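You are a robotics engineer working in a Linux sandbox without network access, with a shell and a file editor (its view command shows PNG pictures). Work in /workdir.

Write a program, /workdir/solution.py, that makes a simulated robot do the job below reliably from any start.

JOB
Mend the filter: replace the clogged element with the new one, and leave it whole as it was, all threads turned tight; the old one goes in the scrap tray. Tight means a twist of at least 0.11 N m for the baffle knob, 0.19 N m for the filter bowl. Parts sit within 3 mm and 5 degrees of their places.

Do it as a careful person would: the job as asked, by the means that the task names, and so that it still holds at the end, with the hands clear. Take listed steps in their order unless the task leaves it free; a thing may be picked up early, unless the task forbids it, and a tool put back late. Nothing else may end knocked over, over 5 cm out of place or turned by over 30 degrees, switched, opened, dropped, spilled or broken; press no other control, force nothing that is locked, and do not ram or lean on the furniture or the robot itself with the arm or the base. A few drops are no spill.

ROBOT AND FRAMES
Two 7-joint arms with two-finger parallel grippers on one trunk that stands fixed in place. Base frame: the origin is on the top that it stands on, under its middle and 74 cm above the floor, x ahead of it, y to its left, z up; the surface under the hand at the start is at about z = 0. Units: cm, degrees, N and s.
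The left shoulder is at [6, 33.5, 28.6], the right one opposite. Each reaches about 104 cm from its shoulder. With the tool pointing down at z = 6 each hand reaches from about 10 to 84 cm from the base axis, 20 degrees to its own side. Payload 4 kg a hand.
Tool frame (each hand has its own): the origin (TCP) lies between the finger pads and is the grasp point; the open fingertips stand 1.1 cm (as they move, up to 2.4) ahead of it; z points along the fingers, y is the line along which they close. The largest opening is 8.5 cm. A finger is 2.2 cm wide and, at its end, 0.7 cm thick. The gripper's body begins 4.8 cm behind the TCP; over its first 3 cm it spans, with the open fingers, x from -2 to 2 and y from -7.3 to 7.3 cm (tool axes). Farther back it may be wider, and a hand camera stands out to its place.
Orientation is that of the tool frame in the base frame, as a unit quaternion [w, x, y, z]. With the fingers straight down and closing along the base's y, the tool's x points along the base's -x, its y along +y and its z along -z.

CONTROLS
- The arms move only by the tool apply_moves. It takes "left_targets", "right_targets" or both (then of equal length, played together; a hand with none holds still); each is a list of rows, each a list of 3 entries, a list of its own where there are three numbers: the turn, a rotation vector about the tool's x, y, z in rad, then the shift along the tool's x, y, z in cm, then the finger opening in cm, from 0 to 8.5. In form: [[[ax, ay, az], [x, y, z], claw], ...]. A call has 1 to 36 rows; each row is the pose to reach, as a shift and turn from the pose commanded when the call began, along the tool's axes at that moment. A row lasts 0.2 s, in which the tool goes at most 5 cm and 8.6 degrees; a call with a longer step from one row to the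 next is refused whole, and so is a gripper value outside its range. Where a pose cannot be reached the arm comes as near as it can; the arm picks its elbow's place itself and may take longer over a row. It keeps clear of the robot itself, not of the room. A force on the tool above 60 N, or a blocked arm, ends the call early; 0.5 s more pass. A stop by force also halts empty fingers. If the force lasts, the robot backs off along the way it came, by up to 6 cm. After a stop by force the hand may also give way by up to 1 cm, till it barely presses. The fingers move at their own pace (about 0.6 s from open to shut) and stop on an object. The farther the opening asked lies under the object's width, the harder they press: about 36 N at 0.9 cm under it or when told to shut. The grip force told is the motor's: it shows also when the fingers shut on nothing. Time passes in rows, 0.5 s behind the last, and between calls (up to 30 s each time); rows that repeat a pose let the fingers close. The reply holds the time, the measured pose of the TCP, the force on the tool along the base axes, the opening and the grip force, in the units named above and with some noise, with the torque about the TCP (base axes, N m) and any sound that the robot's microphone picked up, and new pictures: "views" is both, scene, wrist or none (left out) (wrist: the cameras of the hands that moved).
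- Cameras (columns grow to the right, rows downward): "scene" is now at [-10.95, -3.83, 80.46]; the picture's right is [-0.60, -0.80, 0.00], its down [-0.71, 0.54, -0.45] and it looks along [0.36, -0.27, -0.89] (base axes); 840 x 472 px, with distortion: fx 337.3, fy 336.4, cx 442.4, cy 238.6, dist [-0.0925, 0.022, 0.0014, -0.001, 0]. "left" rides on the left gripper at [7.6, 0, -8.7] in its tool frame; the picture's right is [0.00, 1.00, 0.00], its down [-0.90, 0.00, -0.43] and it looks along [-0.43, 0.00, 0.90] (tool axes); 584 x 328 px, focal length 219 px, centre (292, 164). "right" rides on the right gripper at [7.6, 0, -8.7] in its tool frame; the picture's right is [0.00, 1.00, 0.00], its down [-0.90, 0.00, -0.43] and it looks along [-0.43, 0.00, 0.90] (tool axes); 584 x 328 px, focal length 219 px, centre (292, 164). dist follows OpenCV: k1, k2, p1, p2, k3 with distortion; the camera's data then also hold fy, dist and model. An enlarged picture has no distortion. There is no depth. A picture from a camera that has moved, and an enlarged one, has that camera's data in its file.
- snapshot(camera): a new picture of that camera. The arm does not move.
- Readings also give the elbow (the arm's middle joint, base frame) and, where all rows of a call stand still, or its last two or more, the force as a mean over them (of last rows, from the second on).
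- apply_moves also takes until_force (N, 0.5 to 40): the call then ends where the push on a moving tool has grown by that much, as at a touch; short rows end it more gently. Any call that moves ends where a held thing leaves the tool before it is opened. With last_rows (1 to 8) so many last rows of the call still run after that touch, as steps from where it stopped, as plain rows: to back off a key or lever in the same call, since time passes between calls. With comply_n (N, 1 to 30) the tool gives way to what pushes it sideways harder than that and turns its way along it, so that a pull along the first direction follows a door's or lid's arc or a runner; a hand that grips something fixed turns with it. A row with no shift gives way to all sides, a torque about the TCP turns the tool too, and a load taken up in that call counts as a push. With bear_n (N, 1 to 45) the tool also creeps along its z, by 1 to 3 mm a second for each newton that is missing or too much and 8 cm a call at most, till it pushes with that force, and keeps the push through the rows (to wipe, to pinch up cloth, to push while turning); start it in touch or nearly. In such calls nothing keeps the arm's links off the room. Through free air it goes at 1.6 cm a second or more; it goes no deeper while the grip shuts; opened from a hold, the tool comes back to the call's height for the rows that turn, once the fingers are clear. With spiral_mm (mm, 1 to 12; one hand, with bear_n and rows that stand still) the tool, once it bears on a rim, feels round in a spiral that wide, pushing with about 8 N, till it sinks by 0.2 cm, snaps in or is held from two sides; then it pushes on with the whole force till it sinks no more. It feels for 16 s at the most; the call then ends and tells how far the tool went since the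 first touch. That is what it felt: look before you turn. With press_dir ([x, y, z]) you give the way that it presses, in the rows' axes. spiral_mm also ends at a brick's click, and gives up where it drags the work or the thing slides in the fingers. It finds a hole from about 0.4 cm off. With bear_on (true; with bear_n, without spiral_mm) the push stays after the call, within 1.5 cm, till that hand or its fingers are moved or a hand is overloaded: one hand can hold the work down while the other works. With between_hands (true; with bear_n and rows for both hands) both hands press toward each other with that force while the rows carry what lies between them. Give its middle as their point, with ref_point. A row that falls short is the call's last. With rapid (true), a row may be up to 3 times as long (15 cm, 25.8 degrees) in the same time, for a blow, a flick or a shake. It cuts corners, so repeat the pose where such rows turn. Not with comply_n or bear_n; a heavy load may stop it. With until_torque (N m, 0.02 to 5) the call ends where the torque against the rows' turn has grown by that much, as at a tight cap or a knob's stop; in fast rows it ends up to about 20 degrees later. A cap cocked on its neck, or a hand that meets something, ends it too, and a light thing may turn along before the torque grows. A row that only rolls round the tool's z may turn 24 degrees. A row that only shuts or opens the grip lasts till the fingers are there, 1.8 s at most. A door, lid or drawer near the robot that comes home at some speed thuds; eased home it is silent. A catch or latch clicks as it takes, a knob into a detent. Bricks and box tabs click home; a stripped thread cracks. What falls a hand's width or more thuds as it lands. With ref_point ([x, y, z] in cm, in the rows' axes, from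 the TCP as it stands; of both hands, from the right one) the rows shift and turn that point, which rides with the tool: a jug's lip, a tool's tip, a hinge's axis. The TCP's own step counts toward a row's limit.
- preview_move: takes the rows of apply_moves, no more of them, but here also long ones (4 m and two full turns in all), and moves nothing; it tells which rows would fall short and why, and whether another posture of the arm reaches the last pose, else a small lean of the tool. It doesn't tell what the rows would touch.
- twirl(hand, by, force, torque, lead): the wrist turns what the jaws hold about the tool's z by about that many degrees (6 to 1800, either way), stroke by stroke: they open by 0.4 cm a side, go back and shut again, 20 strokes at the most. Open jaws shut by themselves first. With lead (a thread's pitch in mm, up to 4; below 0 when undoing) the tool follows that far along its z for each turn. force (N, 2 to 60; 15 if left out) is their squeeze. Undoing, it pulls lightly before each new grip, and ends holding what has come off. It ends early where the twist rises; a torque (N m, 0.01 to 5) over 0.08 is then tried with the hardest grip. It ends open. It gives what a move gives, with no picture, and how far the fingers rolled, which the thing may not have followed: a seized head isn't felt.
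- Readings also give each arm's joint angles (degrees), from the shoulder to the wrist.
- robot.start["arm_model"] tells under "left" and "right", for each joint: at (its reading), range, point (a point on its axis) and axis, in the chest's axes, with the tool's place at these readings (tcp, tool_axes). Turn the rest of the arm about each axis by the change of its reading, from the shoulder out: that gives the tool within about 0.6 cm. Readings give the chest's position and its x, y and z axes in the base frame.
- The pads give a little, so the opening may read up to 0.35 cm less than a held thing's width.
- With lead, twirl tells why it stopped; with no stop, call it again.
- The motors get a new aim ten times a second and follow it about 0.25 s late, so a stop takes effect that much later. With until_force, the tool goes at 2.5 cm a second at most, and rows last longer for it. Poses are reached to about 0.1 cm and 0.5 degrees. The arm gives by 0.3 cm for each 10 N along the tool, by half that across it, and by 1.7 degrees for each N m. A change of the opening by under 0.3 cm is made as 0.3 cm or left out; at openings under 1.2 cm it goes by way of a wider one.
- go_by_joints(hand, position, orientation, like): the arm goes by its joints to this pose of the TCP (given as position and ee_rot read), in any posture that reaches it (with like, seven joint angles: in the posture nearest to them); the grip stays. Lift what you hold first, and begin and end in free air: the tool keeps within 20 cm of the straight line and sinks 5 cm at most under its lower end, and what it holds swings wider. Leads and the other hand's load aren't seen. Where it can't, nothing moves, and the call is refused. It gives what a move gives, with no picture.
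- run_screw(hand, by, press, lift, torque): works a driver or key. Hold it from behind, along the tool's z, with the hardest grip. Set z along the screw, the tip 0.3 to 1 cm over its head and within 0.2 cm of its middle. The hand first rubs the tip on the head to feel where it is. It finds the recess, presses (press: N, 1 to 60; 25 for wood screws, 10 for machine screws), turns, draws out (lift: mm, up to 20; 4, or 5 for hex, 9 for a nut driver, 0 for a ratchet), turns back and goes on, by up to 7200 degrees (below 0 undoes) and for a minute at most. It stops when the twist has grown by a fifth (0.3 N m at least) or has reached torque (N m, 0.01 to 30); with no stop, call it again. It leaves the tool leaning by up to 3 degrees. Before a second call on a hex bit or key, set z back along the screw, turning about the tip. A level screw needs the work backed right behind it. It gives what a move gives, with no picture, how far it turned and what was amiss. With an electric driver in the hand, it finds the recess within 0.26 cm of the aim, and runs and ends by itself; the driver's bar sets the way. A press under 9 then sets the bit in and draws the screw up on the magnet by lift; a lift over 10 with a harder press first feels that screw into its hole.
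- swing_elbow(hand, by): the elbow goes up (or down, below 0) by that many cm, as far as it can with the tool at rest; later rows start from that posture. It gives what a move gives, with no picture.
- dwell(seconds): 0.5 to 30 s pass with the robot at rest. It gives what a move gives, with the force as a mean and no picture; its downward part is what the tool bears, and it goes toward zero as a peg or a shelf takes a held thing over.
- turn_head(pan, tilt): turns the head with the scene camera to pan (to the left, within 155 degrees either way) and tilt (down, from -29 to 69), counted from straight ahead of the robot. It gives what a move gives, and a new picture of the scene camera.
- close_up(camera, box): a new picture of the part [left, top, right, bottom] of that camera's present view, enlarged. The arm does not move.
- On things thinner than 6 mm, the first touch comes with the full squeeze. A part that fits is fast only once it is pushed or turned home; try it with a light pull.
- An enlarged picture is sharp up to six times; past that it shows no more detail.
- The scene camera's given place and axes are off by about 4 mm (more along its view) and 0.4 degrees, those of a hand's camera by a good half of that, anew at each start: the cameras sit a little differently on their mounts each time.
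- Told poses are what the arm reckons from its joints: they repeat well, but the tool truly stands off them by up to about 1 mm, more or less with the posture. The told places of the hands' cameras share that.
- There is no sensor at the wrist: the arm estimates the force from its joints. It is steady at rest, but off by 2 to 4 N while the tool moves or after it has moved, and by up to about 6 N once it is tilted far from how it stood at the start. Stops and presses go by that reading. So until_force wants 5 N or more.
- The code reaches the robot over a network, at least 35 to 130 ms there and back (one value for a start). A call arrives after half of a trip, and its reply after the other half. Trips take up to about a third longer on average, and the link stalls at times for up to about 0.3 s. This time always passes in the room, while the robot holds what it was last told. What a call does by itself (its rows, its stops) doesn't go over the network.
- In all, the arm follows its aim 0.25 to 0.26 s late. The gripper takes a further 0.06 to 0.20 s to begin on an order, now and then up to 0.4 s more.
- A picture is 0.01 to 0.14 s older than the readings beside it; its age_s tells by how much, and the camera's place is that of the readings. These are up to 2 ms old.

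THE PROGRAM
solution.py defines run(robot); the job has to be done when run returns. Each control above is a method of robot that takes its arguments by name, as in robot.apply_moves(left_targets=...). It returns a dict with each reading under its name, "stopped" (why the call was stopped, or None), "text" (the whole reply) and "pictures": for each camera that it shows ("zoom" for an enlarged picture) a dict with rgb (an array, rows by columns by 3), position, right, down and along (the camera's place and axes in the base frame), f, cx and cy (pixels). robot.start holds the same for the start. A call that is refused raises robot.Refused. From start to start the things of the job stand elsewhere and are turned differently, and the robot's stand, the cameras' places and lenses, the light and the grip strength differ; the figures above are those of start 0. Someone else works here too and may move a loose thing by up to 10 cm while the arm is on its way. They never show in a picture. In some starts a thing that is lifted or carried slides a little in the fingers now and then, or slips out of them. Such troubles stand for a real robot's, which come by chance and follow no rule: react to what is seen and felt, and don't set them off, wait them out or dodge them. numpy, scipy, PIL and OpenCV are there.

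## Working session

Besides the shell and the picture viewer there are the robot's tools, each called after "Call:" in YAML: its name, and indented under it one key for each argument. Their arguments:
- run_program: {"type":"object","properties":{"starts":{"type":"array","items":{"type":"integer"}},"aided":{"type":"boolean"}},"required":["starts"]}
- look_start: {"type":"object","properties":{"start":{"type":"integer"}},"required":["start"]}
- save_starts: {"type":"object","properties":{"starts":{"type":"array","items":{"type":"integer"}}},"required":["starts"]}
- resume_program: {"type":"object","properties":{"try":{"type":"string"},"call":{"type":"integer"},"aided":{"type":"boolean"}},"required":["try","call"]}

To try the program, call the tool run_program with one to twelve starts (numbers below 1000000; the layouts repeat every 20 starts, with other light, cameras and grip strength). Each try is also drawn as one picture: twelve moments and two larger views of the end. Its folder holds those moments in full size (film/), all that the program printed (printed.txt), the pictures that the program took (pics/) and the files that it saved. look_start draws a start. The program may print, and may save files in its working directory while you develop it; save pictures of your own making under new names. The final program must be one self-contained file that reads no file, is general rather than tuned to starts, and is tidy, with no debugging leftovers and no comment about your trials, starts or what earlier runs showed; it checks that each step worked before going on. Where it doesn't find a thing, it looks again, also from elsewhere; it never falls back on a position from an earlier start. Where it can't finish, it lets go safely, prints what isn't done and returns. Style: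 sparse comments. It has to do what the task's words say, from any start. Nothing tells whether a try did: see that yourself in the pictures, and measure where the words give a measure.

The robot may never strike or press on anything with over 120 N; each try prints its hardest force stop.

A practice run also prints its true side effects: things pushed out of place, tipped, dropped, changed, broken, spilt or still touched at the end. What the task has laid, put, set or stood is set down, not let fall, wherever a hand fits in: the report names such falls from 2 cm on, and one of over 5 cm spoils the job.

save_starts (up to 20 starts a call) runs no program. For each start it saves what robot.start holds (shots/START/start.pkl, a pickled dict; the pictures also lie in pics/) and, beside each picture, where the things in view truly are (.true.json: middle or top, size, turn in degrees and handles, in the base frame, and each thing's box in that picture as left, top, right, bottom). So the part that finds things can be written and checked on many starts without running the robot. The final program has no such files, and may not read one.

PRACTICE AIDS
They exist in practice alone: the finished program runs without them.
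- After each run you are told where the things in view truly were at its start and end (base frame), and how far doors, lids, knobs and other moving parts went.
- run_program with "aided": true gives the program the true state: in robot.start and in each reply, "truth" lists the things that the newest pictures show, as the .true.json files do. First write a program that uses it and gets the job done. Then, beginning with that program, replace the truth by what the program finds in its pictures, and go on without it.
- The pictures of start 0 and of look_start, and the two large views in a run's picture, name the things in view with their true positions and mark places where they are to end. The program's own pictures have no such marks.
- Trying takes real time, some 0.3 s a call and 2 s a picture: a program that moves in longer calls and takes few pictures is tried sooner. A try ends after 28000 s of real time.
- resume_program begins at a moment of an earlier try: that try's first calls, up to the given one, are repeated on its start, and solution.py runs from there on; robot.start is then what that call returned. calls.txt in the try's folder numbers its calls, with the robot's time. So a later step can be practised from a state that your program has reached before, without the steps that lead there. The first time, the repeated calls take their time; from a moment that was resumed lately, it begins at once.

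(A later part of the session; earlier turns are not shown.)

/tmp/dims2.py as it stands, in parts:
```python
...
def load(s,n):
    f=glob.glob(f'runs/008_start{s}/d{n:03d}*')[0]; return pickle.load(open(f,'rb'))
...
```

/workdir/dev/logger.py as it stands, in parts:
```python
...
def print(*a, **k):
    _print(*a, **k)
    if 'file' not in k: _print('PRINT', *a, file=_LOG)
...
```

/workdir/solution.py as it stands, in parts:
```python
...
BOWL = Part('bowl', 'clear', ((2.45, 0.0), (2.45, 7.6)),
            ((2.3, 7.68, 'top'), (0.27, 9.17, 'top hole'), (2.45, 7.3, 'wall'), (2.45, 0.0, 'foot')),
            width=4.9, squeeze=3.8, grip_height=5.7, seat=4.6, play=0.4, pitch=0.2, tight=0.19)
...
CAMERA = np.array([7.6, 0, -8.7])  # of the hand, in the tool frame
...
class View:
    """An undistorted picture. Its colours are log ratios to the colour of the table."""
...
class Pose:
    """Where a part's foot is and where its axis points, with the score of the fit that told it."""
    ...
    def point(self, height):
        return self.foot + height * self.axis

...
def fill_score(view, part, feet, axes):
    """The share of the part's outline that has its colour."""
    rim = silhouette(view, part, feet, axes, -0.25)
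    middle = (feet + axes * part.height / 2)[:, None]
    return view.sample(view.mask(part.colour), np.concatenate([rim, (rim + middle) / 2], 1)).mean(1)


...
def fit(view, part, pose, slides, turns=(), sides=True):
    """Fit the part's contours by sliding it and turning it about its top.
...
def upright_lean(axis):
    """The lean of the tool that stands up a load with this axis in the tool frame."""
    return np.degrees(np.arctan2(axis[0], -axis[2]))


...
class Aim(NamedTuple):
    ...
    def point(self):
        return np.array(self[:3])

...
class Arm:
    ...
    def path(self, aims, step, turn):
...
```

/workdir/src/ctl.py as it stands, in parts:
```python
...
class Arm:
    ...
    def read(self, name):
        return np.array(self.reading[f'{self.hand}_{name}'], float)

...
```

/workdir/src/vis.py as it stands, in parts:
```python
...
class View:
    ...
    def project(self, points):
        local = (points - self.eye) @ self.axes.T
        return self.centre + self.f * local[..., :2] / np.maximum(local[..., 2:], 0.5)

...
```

```bash
cd /workdir && cat src/vis.py
```

```text
"""Replace the clogged element of a compressed-air filter. Units: cm, degrees, N, N m."""
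from collections import defaultdict
from contextlib import suppress
from dataclasses import dataclass
from itertools import groupby, product
from typing import NamedTuple

import cv2
import numpy as np
from scipy import ndimage
from scipy.spatial.distance import cdist
from scipy.spatial.transform import Rotation

X, Y, UP = np.eye(3)


@dataclass(frozen=True)
class Part:
    """A solid of revolution. Circles are (radius, height above its foot)."""
    name: str
    colour: str
    hull: tuple
    edges: tuple        # circles with their kind: rim of a top or foot, hole in one, line on the wall
    width: float        # where the fingers hold it
    squeeze: float      # opening asked
    grip_height: float  # of the TCP above its foot
    seat: float         # height of its foot in the whole filter
    play: float = 0.0   # how far above its seat it rests before it is fastened
    pitch: float = 0.0
    tight: float = 0.0
    rests: tuple = (0, 90)  # tilts at which it can rest on the table
    steady: float = 16.0    # tilt from which it falls back on its foot
    reversible: bool = False

    @property
    def radius(self):
        return max(r for r, _ in self.hull)

    @property
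    def height(self):
        return max(z for _, z in self.hull)

    @property
    def top(self):
        return max(z for _, z, _ in self.edges)

    @property
    def waist(self):
        return np.mean([z for r, z in self.hull if r == self.radius])


GUARD = Part('guard', 'dark', ((2.85, 0.0), (2.85, 8.3)),
             ((2.7, 8.4, 'top'), (0.99, 8.4, 'top hole'), (2.85, 8.1, 'wall'), (2.85, 0.0, 'foot'),
              (2.55, 0.0, 'foot hole')),
             width=5.7, squeeze=4.6, grip_height=5.7, seat=4.6, play=0.2, rests=(0, 90, 180))
BOWL = Part('bowl', 'clear', ((2.45, 0.0), (2.45, 7.6)),
            ((2.3, 7.68, 'top'), (0.27, 9.17, 'top hole'), (2.45, 7.3, 'wall'), (2.45, 0.0, 'foot')),
            width=4.9, squeeze=3.8, grip_height=5.7, seat=4.6, play=0.4, pitch=0.2, tight=0.19)
KNOB = Part('knob', 'orange', ((1.7, 0.0), (1.7, 0.35), (1.3, 1.6)),
            ((1.7, 0.0, 'foot'), (1.7, 0.35, 'wall'), (1.24, 1.48, 'top star'), (0.32, 1.58, 'top hole'),
             (0.32, 0.0, 'foot hole')),
            width=2.6, squeeze=1.6, grip_height=2.85, seat=9.6, play=0.6, pitch=0.1, tight=0.11,
            rests=(0, 108, 180), steady=48)
OLD, NEW = (Part(name, colour, ((1.4, 0.0), (1.4, 3.6)),
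                 ((1.4, 3.6, 'top'), (0.35, 3.6, 'top hole'), (1.4, 0.0, 'foot'), (0.35, 0.0, 'foot hole')),
                 width=2.8, squeeze=2.5, grip_height=3.8, seat=6.0, steady=22, reversible=True)
            for name, colour in (('clogged element', 'brown'), ('new element', 'white')))
STUD_TOP = 10.7
FILTER_BASE = (15.0, 7.5, 0.5), (14.0, 2.6, 3.8), (6.4, 6.4, 4.6)  # boxes: plate, ports, head
TRAY_SIZE = np.array([12.0, 9.0, 2.8])
TRAY_FLOOR = 0.4
TIPS = 2.4  # how far the fingertips reach past the TCP
CAMERA = np.array([7.6, 0, -8.7])  # of the hand, in the tool frame
HOVER = 4.4  # TCP height above a part that is looked at
WORK_YAW = -150.0
LEANS = -40, 60  # within which the hand and its camera stay off the table


class Retry(Exception):
    """A step went wrong; a new look and another try may mend it."""


class Unfinished(Exception):
    """The job cannot be taken further."""


def unit(v):
    return v / (np.linalg.norm(v, axis=-1, keepdims=True) + 1e-9)


def dot(a, b):
    return (a * b).sum(-1, keepdims=True)


def ramp(value, low, high):
    return np.clip((value - low) / (high - low), 0, 1)


def grid(*axes):
    return np.stack(np.meshgrid(*axes, indexing='ij'), -1).reshape(-1, len(axes))


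def on_level(xy, z):
    return np.c_[xy, np.full(len(xy), z)]


def apart(a, b):
    """Distance as seen from above."""
    return np.linalg.norm(np.asarray(a)[..., :2] - np.asarray(b)[..., :2], axis=-1)


def outside(xy, middle, heading, size):
    """How far these points lie outside a rectangle."""
    local = (xy - middle) @ [1, 1j] / np.exp(1j * np.radians(heading))
    return np.maximum(np.abs(local.real) - size[0] / 2, np.abs(local.imag) - size[1] / 2)


class View:
    """An undistorted picture. Its colours are log ratios to the colour of the table."""

    def __init__(self, picture, shift=0.0, table=None):
        self.eye = np.array(picture['position'], float) + shift
        self.axes = np.array([picture['right'], picture['down'], picture['along']], float)
        self.f = picture['f']
        self.centre = np.array([picture['cx'], picture['cy']]) - 0.5
        log = np.log(cv2.GaussianBlur(np.asarray(picture['rgb'], np.float32), (0, 0), 0.8) + 6)
        self.colours = np.dstack([log[..., 0] - log[..., 1], log[..., 1] - log[..., 2], log.mean(2)])
        if table is None:
            table = np.nanmedian(self.sample(self.colours, grid(np.arange(10, 38), np.arange(-24, 25), [0]), np.nan), 0)
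        self.table = np.asarray(table, np.float32)
        self.colours -= self.table
        self.scale = 1.0  # pixels per cm at the thing looked at
        self.masks, self.tensors = {}, {}

    def project(self, points):
        local = (points - self.eye) @ self.axes.T
        return self.centre + self.f * local[..., :2] / np.maximum(local[..., 2:], 0.5)

    def at(self, image, pixels, outside=0.0):
        flat = pixels.reshape(-1, 2).astype(np.float32)
        padded = np.pad(flat, ((0, -len(flat) % 1024), (0, 0))).reshape(-1, 1024, 2)
        values = cv2.remap(image, padded, None, cv2.INTER_LINEAR, borderValue=(outside,) * 4)
        return values.reshape(-1, *image.shape[2:])[:len(flat)].reshape(pixels.shape[:-1] + image.shape[2:])

    def sample(self, image, points, outside=0.0):
        return self.at(image, self.project(points), outside)

    def mask(self, colour):
        """0 to 1 for each pixel: how well it has this colour."""
        if not self.masks:
            self.masks = {name: mask.astype(np.float32) for name, mask in self.classify().items()}
        return self.masks[colour]

    def classify(self):
        red, yellow, light = np.moveaxis(cv2.GaussianBlur(self.colours, (0, 0), 0.8), 2, 0)
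        cool = -(red + yellow)
        blue = ramp(cool, 0.65, 0.9)
        grey = ramp(cool, 0.12, 0.24) * (1 - blue)
        table = ramp(np.hypot(red, 0.8 * yellow), 0.16, 0.09) * ramp(light, 0.8, 0.6) * ramp(light, -1.3, -0.9)
        return {
            'table': table,
            'blue': blue,
            'red': ramp(red, 0.18, 0.3) * ramp(yellow, 0.25, 0.1),
            'orange': ramp(yellow + 0.3 * np.clip(light, 0, 0.6), 0.25, 0.45),
            'white': grey * ramp(light, -0.5, 0.4),
            'dark': grey * ramp(light, 0.65, 0.35),
            'clear': ramp(cool, 0.06, 0.18) * (1 - blue) * ramp(light, -0.7, -0.3) * (1 - 0.4 * ramp(light, 0.8, 1.2)),
            'brown': ramp(-cool, 0.05, 0.11) * ramp(red + 0.15 * light, 0.34, 0.24) * ramp(yellow, 0.32, 0.22),
        }

    def tensor(self, blur):
        if blur not in self.tensors:
            smooth = cv2.GaussianBlur(self.colours, (0, 0), blur) * np.float32([2.5, 2.0, 1.0])
            gx, gy = (cv2.Sobel(smooth, cv2.CV_32F, a, 1 - a) * (blur + 1) / 3.2 for a in (1, 0))
            self.tensors[blur] = np.dstack([(gx * gx - gy * gy).sum(2), 2 * (gx * gy).sum(2)])
        return self.tensors[blur]

    def edge_strength(self, points, tangents, blur):
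        """0 to 1: how clearly the picture has an edge at these points, along these tangents."""
        pixels = self.project(points)
        t = unit(self.project(points + 0.05 * tangents) - pixels)
        j = self.at(self.tensor(max(0.8, round(2 * blur * self.scale) / 2)), pixels)
        across = j[..., 0] * (t[..., 1] ** 2 - t[..., 0] ** 2) - 2 * j[..., 1] * t[..., 0] * t[..., 1]
        step = np.sqrt(np.maximum(across, 0))
        return step / (step + 0.3)


@dataclass
class Pose:
    """Where a part's foot is and where its axis points, with the score of the fit that told it."""
    foot: np.ndarray
    axis: np.ndarray
    score: float = 0.0

    def point(self, height):
        return self.foot + height * self.axis

    @property
    def tilt(self):
        return np.degrees(np.arccos(np.clip(self.axis[2], -1, 1)))

    @property
    def lying(self):
        return 10 < self.tilt < 170

    @property
    def heading(self):
        return np.degrees(np.arctan2(self.axis[1], self.axis[0]))


class Tray(NamedTuple):
    middle: np.ndarray
    heading: float
    score: float

    @property
    def spot(self):
        return np.r_[self.middle, TRAY_FLOOR]

    def outside(self, xy):
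        return outside(xy, self.middle, self.heading, TRAY_SIZE)


def outline(part, pose, margin=0.0):
    """Points on a cylinder round the part."""
    angles = np.linspace(0, 2 * np.pi, 12, endpoint=False)
    ring = (part.radius + margin) * np.c_[np.cos(angles), np.sin(angles)] @ np.linalg.svd(pose.axis[None])[2][1:]
    return np.concatenate([pose.point(z) + ring for z in np.linspace(0, part.top, 5)])


def facing(view, feet, axes):
    """For each pose: the radial direction toward the camera, the one across it, the camera's range and height."""
    sight = view.eye - feet
    height = dot(sight, axes)
    radial = sight - height * axes + 1e-4
    toward = unit(radial)
    return toward[:, None], np.cross(axes, toward)[:, None], dot(radial, toward), height


def contour_score(view, part, feet, axes, blur, sides=True):
    """How well the picture's edges follow the part's visible circles and flanks, for each pose."""
    toward, across, distance, height = facing(view, feet, axes)
    feet, axes = feet[:, None], axes[:, None]
    total = weights = 0
    for r, z, kind in part.edges:
        angles = np.linspace(0, 2 * np.pi, 32 if r > 1.1 else 16, endpoint=False)[:, None]
        cos, sin = np.cos(angles), np.sin(angles)
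        near = distance * cos[:, 0] > r
        face = height > z if kind.startswith('top') else height < z
        shown = near if kind == 'wall' else face & (angles[:, 0] >= 0) if kind.endswith('hole') else near | face
        if shown.any():
            points = feet + z * axes + r * (cos * toward + sin * across)
            soft = max(blur, 0.08) if 'star' in kind else blur
            total += (shown * view.edge_strength(points, cos * across - sin * toward, soft)).sum(1)
            weights += shown.sum(1)
    if sides and part.height > part.radius:
        r, top = part.radius, part.height
        cos = np.minimum(r / distance, 1)[:, None]
        for side in (-1, 1):
            points = feet + np.linspace(0.1, 0.9, 8)[:, None] * top * axes
            points = points + r * (cos * toward + side * np.sqrt(1 - cos ** 2) * across)
            total += view.edge_strength(points, axes, blur).sum(1)
            weights += 8
    return total / weights


def silhouette(view, part, feet, axes, margin):
    """Points round the outline of the part, grown by the margin, for each pose."""
    toward, across, _, height = facing(view, feet, axes)
    arc = np.radians(np.linspace(-75, 75, 7))
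    angles = np.r_[arc, np.full(4, np.pi / 2), arc + np.pi, np.full(4, -np.pi / 2)][:, None]
    share = np.r_[np.zeros(7), np.linspace(0.1, 0.9, 4), np.ones(7), np.linspace(0.1, 0.9, 4)]
    share = np.where(height > part.height / 2, share, 1 - share)[..., None]
    r = part.hull[0][0] + share * (part.hull[-1][0] - part.hull[0][0]) + margin
    z = share * (part.height + 2 * margin) - margin
    return feet[:, None] + z * axes[:, None] + r * (np.cos(angles) * toward + np.sin(angles) * across)


def fill_score(view, part, feet, axes):
    """The share of the part's outline that has its colour."""
    rim = silhouette(view, part, feet, axes, -0.25)
    middle = (feet + axes * part.height / 2)[:, None]
    return view.sample(view.mask(part.colour), np.concatenate([rim, (rim + middle) / 2], 1)).mean(1)


def patch_score(view, part, feet, axes):
    """High where the part's outline is filled with its colour and has a bare floor round it."""
    around = view.project(silhouette(view, part, feet, axes, 0.5))
    colour, *floors = (view.at(view.mask(name), around, 0.5) for name in (part.colour, 'table', 'red', 'blue'))
    return fill_score(view, part, feet, axes) - (0.6 * colour + 0.4 * (1 - np.max(floors, 0))).mean(1)


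def shows(view, part, pose):
    """Whether the part is there. The better its contours fit, the less of its colour is asked for."""
    fill = fill_score(view, part, pose.foot[None], pose.axis[None])[0]
    return (pose.score > 0.38 and fill > 0.35) or (pose.score > 0.52 and fill > 0.2)


def resting(part, spot, tilt, heading=0.0):
    """The pose of a part that rests with its middle over a spot of the floor, or over each of many."""
    tilt, heading = np.radians([tilt, heading])
    sideways = np.sin(tilt) * np.array([np.cos(heading), np.sin(heading), 0])
    rise = max(r * np.sin(tilt) - h * np.cos(tilt) for r, h in part.hull)
    return Pose(spot + rise * UP - sideways * part.height / 2, sideways + np.cos(tilt) * UP)


def narrow(score, start, spans, steps, blurs=(0.1, 0.06, 0.035, 0.035), leads=4):
    """Grid search that follows up its best leads, finer and on a sharper picture in each round."""
    def search(middle, spans, steps, blur):
        trials = middle + grid(*[np.arange(-round(s / d), round(s / d) + 1) * d for s, d in zip(spans, steps)])
        return trials, np.concatenate([score(chunk, blur) for chunk in np.array_split(trials, 1 + len(trials) // 2000)])
    steps = np.array(steps, float)
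    coarse, values = search(np.array(start, float), spans, steps, blurs[0])
    results = []
    for _ in range(leads):
        best = coarse[values.argmax()]
        values[(np.abs(coarse - best) < 2.5 * steps).all(1)] = -np.inf
        for k, blur in enumerate(blurs[1:], 1):
            trials, scores = search(best, 2 * steps / 2 ** k, steps / 2 ** k, blur)
            best = trials[scores.argmax()]
        results.append((best, scores.max()))
    return max(results, key=lambda result: result[1])


def find_patches(view, part, spots, tilts, count=3):
    """The likeliest poses of a loose part on these spots of the floor."""
    found = []
    for tilt in tilts:
        lying = 0 < tilt < 180
        middles = spots + resting(part, np.zeros(3), tilt).point(part.height / 2)
        near = spots[view.sample(view.mask(part.colour), middles) > 0.3]
        if not len(near):
            continue
        for heading in range(0, 180, 20) if lying else [0]:
            poses = resting(part, near, tilt, heading)
            scores = patch_score(view, part, poses.foot, np.broadcast_to(poses.axis, near.shape)) - 0.04 * lying
            found += [Pose(poses.foot[i], poses.axis, scores[i]) for i in np.flatnonzero(scores > 0.25)]
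    found.sort(key=lambda pose: -pose.score)
    distinct = []
    for pose in found:
        if all(np.linalg.norm(pose.point(part.height / 2) - other.point(part.height / 2)) > 4 for other in distinct):
            distinct.append(pose)
            if len(distinct) == count:
                break
    return distinct


def fit(view, part, pose, slides, turns=(), sides=True):
    """Fit the part's contours by sliding it and turning it about its top.

    Each freedom is (direction, span, step, cost of a unit of change).
    """
    directions, spans, steps, costs = map(np.array, zip(*slides, *turns))
    n = len(slides)

    def poses(q):
        axes = Rotation.from_rotvec(q[:, n:] @ directions[n:], degrees=True).apply(pose.axis)
        return pose.point(part.height) + q[:, :n] @ directions[:n] - part.height * axes, axes

    def score(q, blur):
        return contour_score(view, part, *poses(q), blur, sides) - np.abs(q) @ costs
    view.scale = view.f / np.linalg.norm(pose.point(part.height) - view.eye)
    best, value = narrow(score, np.zeros(len(spans)), spans, steps)
    feet, axes = poses(best[None])
    return Pose(feet[0], axes[0], value)


def fit_resting(view, part, guess, floor):
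    """The pose near the guess, standing or fallen, that best fits the picture; None if none does."""
    near = on_level(guess.point(part.height / 2)[:2] + grid(*[np.arange(-3, 3.1, 0.3)] * 2), floor)
    starts = [guess] + [rough for tilt in part.rests for rough in find_patches(view, part, near, [tilt], 1)]
    poses = []
    for start in starts:
        if start.lying:
            spot = np.r_[start.point(part.height / 2)[:2], floor]
            for turn in range(0, 360, 180 if part.height > part.radius else 30):
                turned = resting(part, spot, part.rests[1], start.heading + turn)
                poses.append(fit(view, part, turned, [(X, 1.2, 0.12, 0), (Y, 1.2, 0.12, 0)], [(UP, 15, 3, 0)]))
        else:
            poses.append(fit(view, part, start, [(X, 1.6, 0.08, 0), (Y, 1.6, 0.08, 0)]))

    def merit(pose):
        likely = 0.04 * (pose.tilt < 10) + 0.01 * pose.axis @ guess.axis
        drain = view.sample(view.mask('orange'), pose.point(part.top - 0.8)[None])[0] if part is BOWL else 0
        return pose.score + 0.3 * patch_score(view, part, pose.foot[None], pose.axis[None])[0] + 0.1 * drain + likely
    return max((pose for pose in poses if shows(view, part, pose)), key=merit, default=None)


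def find_tray(view, area):
    red = view.mask('red')
    edge = np.array([(x, y) for x in np.linspace(-1, 1, 7) for y in np.linspace(-1, 1, 5) if max(abs(x), abs(y)) == 1])

    def score(q, _):
        turn = np.exp(1j * np.radians(q[:, 2:]))
        values = []
        for margin, z in product((-0.6, 0.6), (0.2, TRAY_SIZE[2])):
            xy = q[:, :1] + 1j * q[:, 1:2] + turn * ((edge * (TRAY_SIZE[:2] / 2 + margin)) @ [1, 1j])
            values.append(view.sample(red, np.stack([xy.real, xy.imag, np.full(xy.shape, z)], -1)))
        return (values[0] + values[1]).mean(1) / 2 - np.minimum(values[2], values[3]).mean(1)
    near = area[view.sample(red, on_level(area, 1.5)) > 0.5]
    if not len(near):
        return Tray(np.zeros(2), 0.0, 0.0)
    trials = np.concatenate([on_level(near[::2], heading) for heading in range(0, 180, 12)])
    q, value = narrow(score, trials[score(trials, 0).argmax()], (1.5, 1.5, 12), (0.3, 0.3, 3), (0, 0))
    return Tray(q[:2], q[2], value)


def find_filter(view, area):
    """The filter's axis and a score: a dark guard with a brass drain, on a blue head, on the table."""
    def share(colour, r, z):
        angles = np.linspace(0, 2 * np.pi, 16, endpoint=False)
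        ring = np.c_[r * np.cos(angles), r * np.sin(angles), np.full(16, z)]
        return view.sample(view.mask(colour), on_level(area, 0)[:, None] + ring).mean(1)
    scores = share('dark', 2.0, GUARD.seat + GUARD.height) * (0.5 + share('orange', 0.2, BOWL.seat + 8.8) / 2)
    scores *= ramp(share('blue', 3.2, 3.5), 0, 0.3) * share('table', 10, 0)
    return area[scores.argmax()], scores.max()
```

```bash
cd /workdir && python3 - <<'E'
from PIL import Image
names=['383_zoom','392_zoom','398_zoom','402_zoom','420_zoom','425_zoom','253_zoom','258_zoom']
ims=[Image.open(f'runs/035_start622/pics/{n}.png').convert('RGB') for n in names]
W=450
ims=[i.resize((W,int(i.height*W/i.width))) for i in ims]
H=max(i.height for i in ims)
out=Image.new('RGB',(W*4,H*2))
for k,i in enumerate(ims): out.paste(i,((k%4)*W,(k//4)*H))
out.save('/tmp/a.png')
E
cat runs/035_start622/calls.txt | sed -n 215,400p | cut -c1-150 | head -200; ls runs/035_start622
```

```text
215 331.5 s preview_move
216 332.3 s apply_moves
217 334.2 s apply_moves
218 335.4 s apply_moves
219 337.1 s apply_moves
220 337.2 s close_up
221 337.7 s preview_move
222 337.8 s preview_move
223 341.8 s apply_moves
224 341.8 s close_up
225 343.4 s apply_moves
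226 344.1 s apply_moves
227 346.3 s apply_moves
228 349.8 s apply_moves
229 350.9 s apply_moves
230 351.9 s apply_moves
231 357.4 s apply_moves
232 358.5 s apply_moves
233 363.2 s apply_moves
234 364.5 s apply_moves
235 365.7 s apply_moves
236 366.6 s apply_moves
237 371.6 s apply_moves
238 372.6 s apply_moves
239 373.9 s apply_moves
240 375.1 s apply_moves
241 376.0 s apply_moves
242 377.0 s apply_moves
243 378.0 s apply_moves
244 382.6 s apply_moves
245 383.9 s apply_moves
246 385.1 s apply_moves
247 386.0 s apply_moves
248 391.0 s apply_moves
249 391.9 s apply_moves
250 397.9 s apply_moves
251 399.2 s apply_moves
252 400.4 s apply_moves
253 401.3 s apply_moves
254 406.4 s apply_moves
255 407.3 s apply_moves
256 414.3 s apply_moves
257 415.7 s apply_moves
258 417.0 s apply_moves
259 418.1 s apply_moves
260 423.1 s apply_moves
261 424.1 s apply_moves
262 428.7 s apply_moves
263 430.1 s apply_moves
264 431.2 s apply_moves
265 432.1 s apply_moves
266 437.1 s apply_moves
267 438.2 s apply_moves
268 443.0 s apply_moves
269 444.3 s apply_moves
270 445.5 s apply_moves
271 446.4 s apply_moves
272 451.5 s apply_moves
273 452.6 s apply_moves
274 455.3 s apply_moves
275 456.6 s apply_moves
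276 457.8 s apply_moves
277 458.7 s apply_moves
278 462.1 s apply_moves
279 463.2 s apply_moves
280 464.5 s apply_moves
281 465.9 s apply_moves
282 468.0 s apply_moves
283 468.9 s apply_moves
284 470.2 s apply_moves
285 471.4 s apply_moves
286 472.7 s apply_moves
287 473.8 s apply_moves
288 474.8 s apply_moves
289 475.9 s apply_moves
290 477.0 s apply_moves
291 478.3 s apply_moves
292 479.5 s apply_moves
293 480.4 s apply_moves
294 481.6 s apply_moves
295 482.5 s apply_moves
296 483.8 s apply_moves
297 485.0 s apply_moves
298 485.9 s apply_moves
299 487.0 s apply_moves
300 488.0 s apply_moves
301 489.3 s apply_moves
302 490.5 s apply_moves
303 491.4 s apply_moves
304 492.5 s apply_moves
305 493.3 s apply_moves
306 494.4 s apply_moves
307 495.8 s apply_moves
308 497.1 s apply_moves
309 498.1 s apply_moves
310 499.2 s apply_moves
311 500.5 s apply_moves
312 501.5 s apply_moves
313 502.9 s apply_moves
314 504.2 s apply_moves
315 505.2 s apply_moves
316 506.3 s apply_moves
317 507.5 s apply_moves
318 508.8 s apply_moves
319 510.0 s apply_moves
320 511.0 s apply_moves
321 512.1 s apply_moves
322 513.3 s apply_moves
323 514.6 s apply_moves
324 515.8 s apply_moves
325 516.7 s apply_moves
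326 517.8 s apply_moves
327 518.8 s apply_moves
328 520.1 s apply_moves
329 521.3 s apply_moves
330 522.2 s apply_moves
331 523.3 s apply_moves
332 524.3 s apply_moves
333 525.6 s apply_moves
334 526.8 s apply_moves
335 527.7 s apply_moves
336 528.8 s apply_moves
337 529.9 s apply_moves
338 531.3 s apply_moves
339 532.4 s apply_moves
340 535.7 s apply_moves
341 535.8 s close_up
342 535.9 s preview_move
343 536.0 s preview_move
344 536.1 s preview_move
345 537.9 s apply_moves
346 537.9 s snapshot
347 538.0 s close_up
348 539.4 s preview_move
349 540.6 s apply_moves
350 540.6 s close_up
351 541.2 s preview_move
352 542.0 s apply_moves
353 545.7 s apply_moves
354 546.9 s apply_moves
355 548.6 s apply_moves
356 548.7 s close_up
357 549.1 s preview_move
358 549.2 s preview_move
359 552.9 s apply_moves
360 553.0 s close_up
361 554.5 s apply_moves
362 555.2 s apply_moves
363 556.8 s apply_moves
364 557.5 s apply_moves
365 559.0 s apply_moves
366 576.2 s apply_moves
367 577.3 s apply_moves
368 578.2 s apply_moves
369 579.7 s apply_moves
370 596.6 s apply_moves
371 597.7 s apply_moves
372 598.4 s apply_moves
373 600.0 s apply_moves
374 617.1 s apply_moves
375 618.3 s apply_moves
376 618.3 s close_up
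377 618.9 s preview_move
378 618.9 s preview_move
379 620.1 s apply_moves
380 620.8 s apply_moves
381 620.9 s close_up
382 622.5 s apply_moves
383 623.2 s apply_moves
384 626.0 s apply_moves
385 626.7 s apply_moves
386 628.3 s apply_moves
387 645.5 s apply_moves
388 646.6 s apply_moves
389 647.3 s apply_moves
390 648.8 s apply_moves
391 666.0 s apply_moves
392 667.0 s apply_moves
393 667.7 s apply_moves
394 669.2 s apply_moves
395 686.1 s apply_moves
396 687.3 s apply_moves
397 687.4 s close_up
398 687.8 s preview_move
399 687.8 s preview_move
400 689.0 s apply_moves
calls.txt
film
film.png
pics
printed.txt
solution.py
```

View /tmp/a.png

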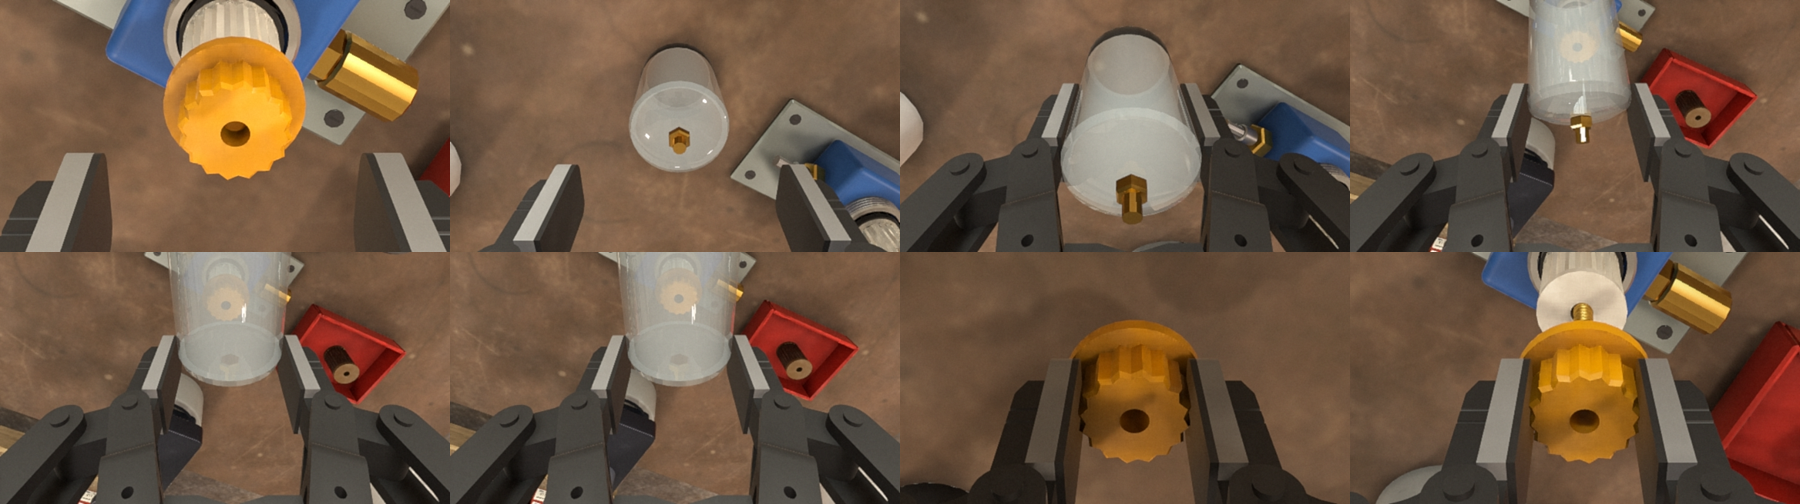

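```bash
cd /workdir && cat build.sh; ls dev; cat dev/log*.py | head -150; cat runs/035_start622/pics/402_zoom.json
```

```text
#!/bin/bash
# build.sh [dev]
cd /workdir
cat src/vis.py src/ctl.py > solution.py
[ "$1" = dev ] && cat dev/logger.py $2 >> solution.py
python3 -m pyflakes solution.py 2>/dev/null | head; python3 -c "import ast;ast.parse(open('solution.py').read())"; wc -l solution.py
ctl_v2.py
ctl_v3.py
ctl_v4.py
ctl_v5.py
ctl_v6.py
ctl_v7.py
ctl_v8.py
drop.py
drop2.py
dropB.py
dropK.py
e1.py
e2.py
e3.py
e4.py
e5.py
e6.py
e6f.py
e7.py
e8.py
e9.py
ed.py
ins.py
lg.py
lib0.py
lib1.py
logger.py
mock.py
pk.py
res.py
res394.py
res397.py
sheet.py
slips.py
solution_20of20.py
solution_v8.py
tz.py
v.sh
vis_v1.py
vis_v2.py
vis_v3.py
vis_v4.py
vis_v5.py
vis_v6.py
vis_v8.py


# ---- practice only ----
import pickle as _pk, time as _time, traceback as _tb, sys as _sys
np.set_printoptions(precision=2, suppress=True, linewidth=250)
_LOG = open('log.txt', 'w', buffering=1)
def _log(*a): print(*a, file=_LOG)
class _Spy:
    def __init__(s, r):
        s._r, s.start, s.Refused, s.n, s.last, s.truth = r, r.start, r.Refused, 0, r.start, {}
    def __getattr__(s, name):
        f = getattr(s._r, name)
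        def call(**k):
            who = '/'.join(x.name for x in _tb.extract_stack()[-6:-1] if x.name not in ('move', 'go', 'handle', 'run', '_run', 'reaches', '<module>'))
            try: r = f(**k)
            except s.Refused as e:
                _log('REFUSED', name, who, e); raise
            s.n += 1
            for t in r.get('truth') or []: s.truth[t['name']] = t
            opts = {a: b for a, b in k.items() if not a.endswith('targets') and a not in ('views', 'press_dir')}
            if name == 'preview_move':
                if 'fall short' in r['text']: _log(s.n, 'preview', who, r['text'][:130].replace('\n', ' '))
            elif name in ('snapshot', 'close_up'):
                L = s.last
                for c, p in r['pictures'].items():
                    _pk.dump(dict(pic=p, truth=r.get('truth'), p=np.array(L['right_position']), R=Rotation.from_quat(np.roll(L['right_ee_rot'], -1)).as_matrix(), w=L['right_gripper_width'], tag=who, cam=k['camera']), open(f'd{s.n:03d}.pkl', 'wb'))
                _log(s.n, name, who, opts)
            else:
                s.last = r
                R = Rotation.from_quat(np.roll(r['right_ee_rot'], -1)).as_matrix(); yaw = np.degrees(np.arctan2(-R[0, 1], R[1, 1]))
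                ex = [x for x in r['text'].split('\n') if not x.startswith(('left_', 'right_', 'time', 'chest', 'head pan', 'right joints', 'left joints', 'stopped')) and x]
                _log(s.n, f"t={r['time']:.1f} {who} p={np.array(r['right_position'])} yaw={yaw:.0f} j7={','.join(str(round(a)) for a in r['right_joint angles'])} F={np.array(r['right_wrist_force'])} Tz={r['right_wrist_torque'][2]} w={r['right_gripper_width']} g={r['right_finger_force']}", opts or '', (r['stopped'] or '')[:110], *ex)
            return r
        return call
_N = {'guard': 'bowl guard', 'bowl': 'filter bowl', 'knob': 'baffle knob'}
_fit, _run, _print = fit, run, print
def print(*a, **k):
    _print(*a, **k)
    if 'file' not in k: _print('PRINT', *a, file=_LOG)
def fit(view, part, pose, *a, **k):
    p = _fit(view, part, pose, *a, **k); t = _SPY.truth.get(_N.get(part.name, part.name))
    if _sys._getframe(1).f_code.co_name != 'fit_resting' or p.score > 0.45: _log(f'   FIT {part.name} foot={p.foot} tilt={p.tilt:.1f} moved={p.foot - pose.foot} score={p.score:.2f} fill={fill_score(view, part, p.foot[None], p.axis[None])[0]:.2f}', t and f"err={p.point(part.top / 2) - t['centre']} ttilt={t['tilt']} tyaw={t['yaw']}")
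    return p
_fr = fit_resting
def fit_resting(view, part, guess, floor):
    p = _fr(view, part, guess, floor); _log('   CHOSE', p and (p.foot.round(2), round(float(p.tilt)), round(float(p.heading)), round(float(p.score), 2))); return p
_guesses, _update = Bench.guesses, Bench.update
def _g(s, part, *a, **k):
    g = _guesses(s, part, *a, **k); t = _SPY.truth.get(_N.get(part.name, part.name))
    _log('   GUESS', part.name, [(p.foot[:2].round(1).tolist(), int(p.tilt), round(float(p.score), 2)) for p in g[:4]], t and t['centre']); return g
def _u(s, views):
    _update(s, views); t = _SPY.truth.get('scrap tray')
    _log('   TRAY', s.tray_seen, s.tray and (s.tray.middle, round(float(s.tray.score), 2)), t and (t.get('centre') or t.get('top')))
Bench.guesses, Bench.update = _g, _u
_handle = Job.handle
def _h(s, part, action):
    _log('==', part.name, action.__name__, 'stroke', s.stroke and np.array(s.stroke), 'axis', s.bench.axis, 'shift', s.eyes.shift)
    _pk.dump(dict(bench=s.bench.__dict__, stroke=s.stroke, shift=s.eyes.shift), open(f'state{_SPY.n:03d}.pk', 'wb')) if 0 else None
    return _handle(s, part, action)
Job.handle = _h
def run(robot):
    global _SPY
    _SPY = _Spy(robot)
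    try: _run(_SPY)
    except Exception:
        _log(_tb.format_exc()); _print(_tb.format_exc()[-600:])
    _print('time', _SPY.last['time'])
{"position": [27.46, 6.89, 27.95], "right": [0.5016, -0.8651, 0.0038], "down": [-0.7796, -0.4501, 0.4354], "along": [-0.375, -0.2214, -0.9002], "f": 344.9, "cx": 293.6, "cy": 69.4, "age_s": 0.108}
```

```bash
cd /workdir && ls runs | awk -F_ '{print $1}' | uniq -c | tr '\n' ' '; echo; ls runs/03[0-4]*/log.txt 2>/dev/null | head -30; df -h /workdir | tail -1; nproc
```

```text
      1 002       1 003       1 004       1 005       1 006       2 007       4 008       3 010      12 011       6 012       4 013       4 014       1 015       1 016       1 017      12 018      10 019       4 020       8 021      10 022      10 023       1 024       8 025       1 026       1 027       1 028       8 029       1 030       1 031       1 032       1 033       1 034      10 035 
runs/030_start513/log.txt
runs/031_start515/log.txt
runs/032_start511/log.txt
runs/033_start508/log.txt
runs/034_start508/log.txt
/dev/vda        252G  5.6G   76G   7% /
2
```

```bash
cd /workdir && python3 - <<'E'
import glob,re,collections,numpy as np
S=collections.defaultdict(list)
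for f in sorted(glob.glob('runs/0[12-3]*/log.txt')):
    if int(f[5:8])<18: continue
    L=open(f).read().split('\n')
    for i,l in enumerate(L):
        if 'close_up' in l and 'inspect_load' in l and i+1<len(L) and 'FIT' in L[i+1]:
            m=re.match(r'\s+FIT (.*?) foot=.* tilt=([\d.]+) moved=\[(.*?)\] score=([-\d.]+) fill=([\d.]+)(.*)',L[i+1])
            if m: S[m[1]].append((float(m[4]),float(m[5]),f[5:18],l.split()[0],m[2],m[3],m[6][:80]))
for p,v in S.items():
    s=np.array([x[0] for x in v]); print(p,len(v),np.percentile(s,[0,2,5,10,25,50,75,100]).round(2))
    for x in sorted(v)[:9]: print('   ',x)
E
python3 - <<'E'
import pickle,glob
d=pickle.load(open(sorted(glob.glob('/workdir/runs/034_start508/d*.pkl'))[3],'rb'))
print(d['truth'][:3],d['tag'])
E
```

```text
guard 204 [0.39 0.47 0.5  0.54 0.57 0.59 0.61 0.75]
    (0.39, 0.81, '021_start360/', '63', '90.1', '-0.43  0.43 -0.17', ' err=[-0.08  0.08 -0.18] ttilt=90 tyaw=-144.0')
    (0.42, 0.79, '021_start365/', '520', '91.0', '0.33 0.28 0.02', ' err=[-0.08 -0.11 -0.  ] ttilt=90 tyaw=138.0')
    (0.44, 0.93, '031_start515/', '185', '70.9', '-0.01 -0.03  0.  ', ' err=[0.1  0.11 0.  ] ttilt=71 tyaw=-76.0')
    (0.47, 0.8, '031_start515/', '192', '0.3', '0.03 0.08 0.08', ' err=[-0.05  0.13 -0.03] ttilt=1 tyaw=-63.0')
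    (0.47, 0.86, '031_start515/', '128', '90.0', ' 0.01 -0.01  0.08', ' err=[0.08 0.12 0.1 ] ttilt=90 tyaw=178.0')
    (0.47, 0.95, '031_start515/', '173', '90.0', '-0.   -0.01 -0.02', ' err=[0.07 0.16 0.08] ttilt=90 tyaw=-6.0')
    (0.48, 0.97, '025_start386/', '24', '0.1', ' 0.06 -0.09 -0.  ', ' err=[ 0.05 -0.06 -0.05] ttilt=0 tyaw=-90.0')
    (0.48, 0.97, '025_start386/', '462', '0.3', ' 0.1  -0.06  0.03', ' err=[0.2  0.01 0.05] ttilt=0 tyaw=-91.0')
    (0.49, 0.73, '021_start360/', '68', '6.2', ' 0.01 -0.08 -0.2 ', ' err=[-0.01  0.21 -0.2 ] ttilt=175 tyaw=-123.0')
bowl 202 [0.3  0.43 0.49 0.53 0.57 0.6  0.62 0.67]
    (0.3, 0.89, '019_start313/', '87', '90.1', ' 0.27  0.29 -1.52', ' err=[ 0.3   0.43 -1.46] ttilt=90 tyaw=-26.0')
    (0.31, 0.88, '028_start397/', '188', '93.5', ' 0.62  0.11 -1.39', ' err=[ 0.74  0.06 -1.59] ttilt=90 tyaw=92.0')
    (0.35, 0.72, '019_start313/', '92', '9.5', '-2.46 -1.54 -0.58', ' err=[-1.12 -0.7  -0.67] ttilt=10 tyaw=-63.0')
    (0.35, 0.83, '028_start397/', '193', '7.8', '-2.49 -1.56 -0.75', ' err=[-0.9  -0.74 -0.62] ttilt=17 tyaw=175.0')
    (0.43, 0.96, '025_start390/', '98', '10.9', '0.75 0.79 0.58', ' err=[-0.32 -0.28  1.06] ttilt=10 tyaw=124.0')
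    (0.45, 0.97, '025_start386/', '66', '0.7', '-0.05 -0.2   0.08', ' err=[0.21 0.01 0.08] ttilt=0 tyaw=-26.0')
    (0.46, 0.96, '025_start390/', '104', '11.7', ' 0.08 -0.05 -0.03', ' err=[-0.26 -0.34  1.09] ttilt=10 tyaw=124.0')
    (0.46, 1.0, '025_start390/', '117', '11.3', '-0.34 -0.64 -0.95', ' err=[-0.89 -1.57  0.17] ttilt=10 tyaw=139.0')
    (0.46, 1.0, '025_start390/', '122', '12.2', '0.13 0.03 0.04', ' err=[-1.13 -1.25  0.21] ttilt=10 tyaw=124.0')
knob 238 [0.35 0.39 0.68 0.69 0.72 0.74 0.77 0.84]
    (0.35, 0.85, '018_start308/', '257', '179.9', '0.04 0.04 0.09', ' err=[ 0.23  0.16 -0.58] ttilt=108 tyaw=-111.0')
    (0.37, 0.94, '018_start308/', '262', '108.0', '-0.11 -0.03  0.14', ' err=[0.42 0.34 0.12] ttilt=178 tyaw=-136.0')
    (0.37, 0.94, '018_start308/', '270', '107.6', '-0.16 -0.04  0.18', ' err=[0.45 0.28 0.15] ttilt=177 tyaw=-136.0')
    (0.37, 0.95, '018_start308/', '275', '110.0', '-0.06 -0.05  0.18', ' err=[0.42 0.3  0.15] ttilt=178 tyaw=-136.0')
    (0.38, 0.95, '019_start325/', '209', '108.0', '-0.02 -0.06 -2.  ', ' err=[-0.66  0.19 -1.29] ttilt=1 tyaw=-147.0')
    (0.39, 0.95, '025_start394/', '449', '37.5', '-0.27 -0.01  0.15', ' err=[-0.11  0.19  0.34] ttilt=43 tyaw=-79.0')
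    (0.43, 1.0, '025_start394/', '434', '109.1', '0.01 0.06 0.1 ', ' err=[-0.21  0.08  0.12] ttilt=108 tyaw=28.0')
    (0.64, 0.94, '025_start386/', '326', '0.1', ' 0.05 -0.09 -0.08', ' err=[ 0.05 -0.05 -0.03] ttilt=0 tyaw=111.0')
    (0.66, 0.93, '018_start314/', '205', '1.5', '-0.09  0.07  0.08', ' err=[0.01 0.16 0.04] ttilt=0 tyaw=-176.0')
clogged element 132 [0.22 0.43 0.52 0.58 0.63 0.69 0.74 0.86]
    (0.22, 0.0, '019_start321/', '345', '17.1', '-0.14  0.84  0.33', ' err=[ 0.43 -0.43  0.78] ttilt=173 tyaw=-149.0')
    (0.22, 0.0, '019_start321/', '354', '16.8', '-0.14  0.8   0.29', ' err=[ 0.37 -0.55  0.73] ttilt=174 tyaw=-149.0')
    (0.37, 0.63, '019_start321/', '333', '9.1', ' 0.14 -0.15  0.36', ' err=[0.37 0.09 0.57] ttilt=168 tyaw=-119.0')
    (0.46, 0.59, '019_start321/', '286', '43.0', '-0.03  0.1   0.08', ' err=[ 0.12 -0.09  0.18] ttilt=136 tyaw=108.0')
    (0.47, 0.67, '019_start321/', '296', '42.9', '-0.12  0.06 -0.17', ' err=[ 0.04 -0.15 -0.05] ttilt=136 tyaw=109.0')
    (0.49, 0.64, '019_start321/', '339', '8.9', '-0.07 -0.09 -0.09', ' err=[ 0.21 -0.01  0.46] ttilt=168 tyaw=-119.0')
    (0.51, 0.35, '019_start321/', '214', '90.0', '0.24 0.04 0.43', ' err=[ 0.16 -0.09  0.11] ttilt=90 tyaw=74.0')
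    (0.53, 0.61, '019_start321/', '326', '43.2', '0.02 0.13 0.13', ' err=[ 0.16 -0.04  0.25] ttilt=136 tyaw=106.0')
    (0.54, 0.62, '019_start321/', '306', '45.1', '-0.03  0.1   0.01', ' err=[ 0.15 -0.01  0.18] ttilt=135 tyaw=105.0')
new element 123 [0.51 0.56 0.59 0.61 0.63 0.65 0.67 0.74]
    (0.51, 0.96, '025_start386/', '199', '0.2', ' 0.07 -0.08 -0.03', ' err=[ 0.15 -0.   -0.02] ttilt=0 tyaw=-111.0')
    (0.54, 0.96, '019_start340/', '253', '0.8', '-0.03 -0.08  1.21', ' err=[ 0.   -0.04  0.03] ttilt=0 tyaw=-104.0')
    (0.55, 0.96, '025_start386/', '261', '0.1', ' 0.05 -0.09  0.06', ' err=[0.23 0.01 0.1 ] ttilt=180 tyaw=-69.0')
    (0.58, 0.93, '025_start390/', '238', '0.1', ' 0.01 -0.04 -0.02', ' err=[-0.02 -0.14 -0.01] ttilt=0 tyaw=-42.0')
    (0.59, 0.9, '021_start360/', '211', '0.1', '-0.02 -0.02  0.01', ' err=[-0.    0.1  -0.03] ttilt=0 tyaw=-109.0')
    (0.59, 0.92, '021_start376/', '185', '0.5', '0.01 0.07 0.05', ' err=[0.01 0.06 0.08] ttilt=0 tyaw=122.0')
    (0.59, 0.97, '018_start312/', '176', '1.0', ' 0.07 -0.    0.  ', ' err=[0.05 0.06 0.03] ttilt=0 tyaw=-177.0')
    (0.59, 0.97, '018_start312/', '180', '0.5', ' 0.03 -0.05  0.02', ' err=[0.07 0.01 0.07] ttilt=0 tyaw=-177.0')
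    (0.6, 0.53, '019_start323/', '191', '0.3', '-0.01  0.02  0.01', ' err=[0.19 0.14 0.06] ttilt=0 tyaw=127.0')
[{'name': 'swirl ring', 'centre': [26.0, -2.0, 5.3], 'size': [3.1, 3.1, 1.4], 'yaw': -90.0, 'tilt': 0, 'foot_top_z': [4.6, 6.0]}, {'name': 'new element', 'centre': [29.1, 10.8, 1.8], 'size': [2.8, 2.8, 3.6], 'yaw': 111.0, 'tilt': 0, 'foot_top_z': [0.0, 3.6]}, {'name': 'baffle knob', 'centre': [40.0, 11.0, 0.8], 'size': [3.4, 3.4, 1.6], 'yaw': -173.0, 'tilt': 0, 'foot_top_z': [0.0, 1.6]}] _run_code/scene
```

```bash
cd /workdir && cat > dev/h1.py <<'E'
import sys, json, time; sys.path.insert(0,'/workdir')
from solution import *
from PIL import Image
np.set_printoptions(precision=2, suppress=True)
D='runs/035_start622/pics/'
def load(n):
    p=json.load(open(D+n+'.json')); p['rgb']=np.array(Image.open(D+n+'.png').convert('RGB')); return p
table=View(load('388_right')).table
def tool(p):
    C=np.array([p['right'],p['down'],p['along']]).T
    a=np.arctan2(0.43,0.9); T=np.array([[0,1,0],[-np.cos(a),0,-np.sin(a)],[-np.sin(a),0,np.cos(a)]]).T
    R=C@T.T; return np.array(p['position'])-R@CAMERA,R
part=BOWL
for n in ('398_zoom','402_zoom','420_zoom','425_zoom','796_zoom'):
    p=load(n); pos,R=tool(p); view=View(p,0,table)
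    print(n,pos,R[:,2], p['rgb'].shape)
    forward,across,along=R.T
    stiff = part.height ** -0.5
    for pivot in (0,-40,40,-80,80):
        rot=Rotation.from_rotvec(pivot*across,degrees=True)
        pad=pos+1.0*along
        e=Pose(pad+rot.apply(pos+part.grip_height*along-pad),rot.apply(-along))
        slides = [(rot.apply(forward), 0.9, 0.09, 0.2 * stiff), (rot.apply(along), 3, 0.12, 0.005), (across, 0, 0.06, 0)]
        t=time.time()
        q = fit(view, part, e, slides, [(across, 20, 4, 0.01 * stiff)], sides=False)
        print('  ',pivot,round(q.score,2),'top',(q.point(part.height)-pos)@R,'lean',round(upright_lean(q.axis@R)),'fill',fill_score(view,part,q.foot[None],q.axis[None]),round(time.time()-t,2))
E
python3 dev/h1.py
```

```text
398_zoom [21.8  18.05  8.67] [-0. -0. -1.] (328, 584, 3)
   0 0.47 top [ 0.11  0.1  -2.33] lean 0 fill [0.95] 0.51
   -40 0.25 top [ 3.05  0.08 -3.09] lean 43 fill [0.86] 0.43
   40 0.35 top [-3.02  0.01 -2.64] lean -33 fill [0.69] 0.44
   -80 0.26 top [ 2.66 -0.02  0.51] lean 81 fill [0.87] 0.42
   80 0.27 top [-4.36 -0.02  0.23] lean -62 fill [0.88] 0.42
402_zoom [20.87  3.03 19.29] [-0.   -0.01 -1.  ] (328, 584, 3)
   0 0.25 top [0.66 0.05 1.25] lean 0 fill [0.84] 0.52
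   -40 0.3 top [0.36 0.05 0.29] lean 32 fill [0.71] 0.43
   40 0.25 top [-2.9   0.07 -2.45] lean -40 fill [0.58] 0.47
   -80 0.25 top [ 1.76 -0.04  1.1 ] lean 83 fill [0.47] 0.43
   80 0.28 top [0.16 0.02 1.69] lean -77 fill [0.45] 0.37
420_zoom [21.21  3.14 19.01] [-0.   -0.01 -1.  ] (328, 584, 3)
   0 0.25 top [0.27 0.1  1.31] lean -13 fill [0.9] 0.53
   -40 0.22 top [ 0.95 -0.01 -0.24] lean 40 fill [0.82] 0.42
   40 0.25 top [-3.12  0.06 -2.72] lean -29 fill [0.6] 0.51
   -80 0.26 top [1.58 0.01 0.93] lean 82 fill [0.46] 0.45
   80 0.35 top [-0.33  0.11  1.88] lean -80 fill [0.58] 0.44
425_zoom [20.81  3.09 19.35] [-0. -0. -1.] (328, 584, 3)
   0 0.19 top [-0.    0.01 -2.8 ] lean 0 fill [0.66] 0.52
   -40 0.24 top [ 1.   -0.08 -0.75] lean 39 fill [0.69] 0.42
   40 0.26 top [-3.14  0.09 -2.71] lean -29 fill [0.63] 0.59
   -80 0.23 top [1.51 0.08 0.81] lean 80 fill [0.5] 0.47
   80 0.3 top [0.02 0.1  1.78] lean -86 fill [0.58] 0.42
796_zoom [21.06  2.84 19.03] [-0. -0. -1.] (328, 584, 3)
   0 0.23 top [0.25 0.11 0.56] lean -10 fill [0.93] 0.53
   -40 0.23 top [0.43 0.11 0.02] lean 41 fill [0.85] 0.42
   40 0.26 top [-3.26  0.1  -2.64] lean -28 fill [0.6] 0.48
   -80 0.21 top [0.89 0.02 0.85] lean 78 fill [0.51] 0.45
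   80 0.35 top [-0.07  0.11  1.09] lean -85 fill [0.57] 0.42
```

```bash
cd /workdir && cat > dev/h2.py <<'E'
exec(open('dev/h1.py').read().split("part=BOWL")[0])
part=BOWL
def draw(view,p,part,q,name):
    im=p['rgb'].copy(); im=cv2.resize(im,None,fx=2,fy=2)
    for r,z,k in part.edges:
        a=np.linspace(0,2*np.pi,60); ring=r*np.c_[np.cos(a),np.sin(a)]@np.linalg.svd(q.axis[None])[2][1:]
        px=(view.project(q.point(z)+ring)+.5)*2
        cv2.polylines(im,[px.astype(np.int32)],True,(0,255,0),1)
    Image.fromarray(im).save(name)
for n in ('797_right',):
    p=load(n); pos,R=tool(p); view=View(p,0,table)
    forward,across,along=R.T
    res=[]
    for pivot in (0,-40,40,-80,80):
        rot=Rotation.from_rotvec(pivot*across,degrees=True)
        pad=pos+1.0*along
        ax=rot.apply(-along)
        e=Pose(pad-ax*(part.height-2),ax)
        slides = [(rot.apply(forward), 1.8, 0.12, 0), (ax, 3, 0.12, 0), (across, 0, 0.06, 0)]
        t=time.time()
        q = fit(view, part, e, slides, [(across, 20, 4, 0)], sides=True)
        res.append(q)
        print('  ',pivot,round(q.score,2),'top',(q.point(part.height)-pos)@R,'lean',round(upright_lean(q.axis@R)),'fill',fill_score(view,part,q.foot[None],q.axis[None]),round(time.time()-t,2))
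    draw(view,p,part,max(res,key=lambda q:q.score),'/tmp/a.png')
E
python3 dev/h2.py
```

```text
   0 0.35 top [0.68 0.1  0.17] lean -18 fill [1.] 0.72
   -40 0.4 top [ 2.52  0.08 -0.2 ] lean 46 fill [1.] 0.88
   40 0.38 top [-1.8   0.04  1.89] lean -66 fill [1.] 0.68
   -80 0.3 top [2.14 0.1  0.07] lean 61 fill [0.81] 0.63
   80 0.58 top [0.18 0.11 1.06] lean -90 fill [0.99] 0.53
```

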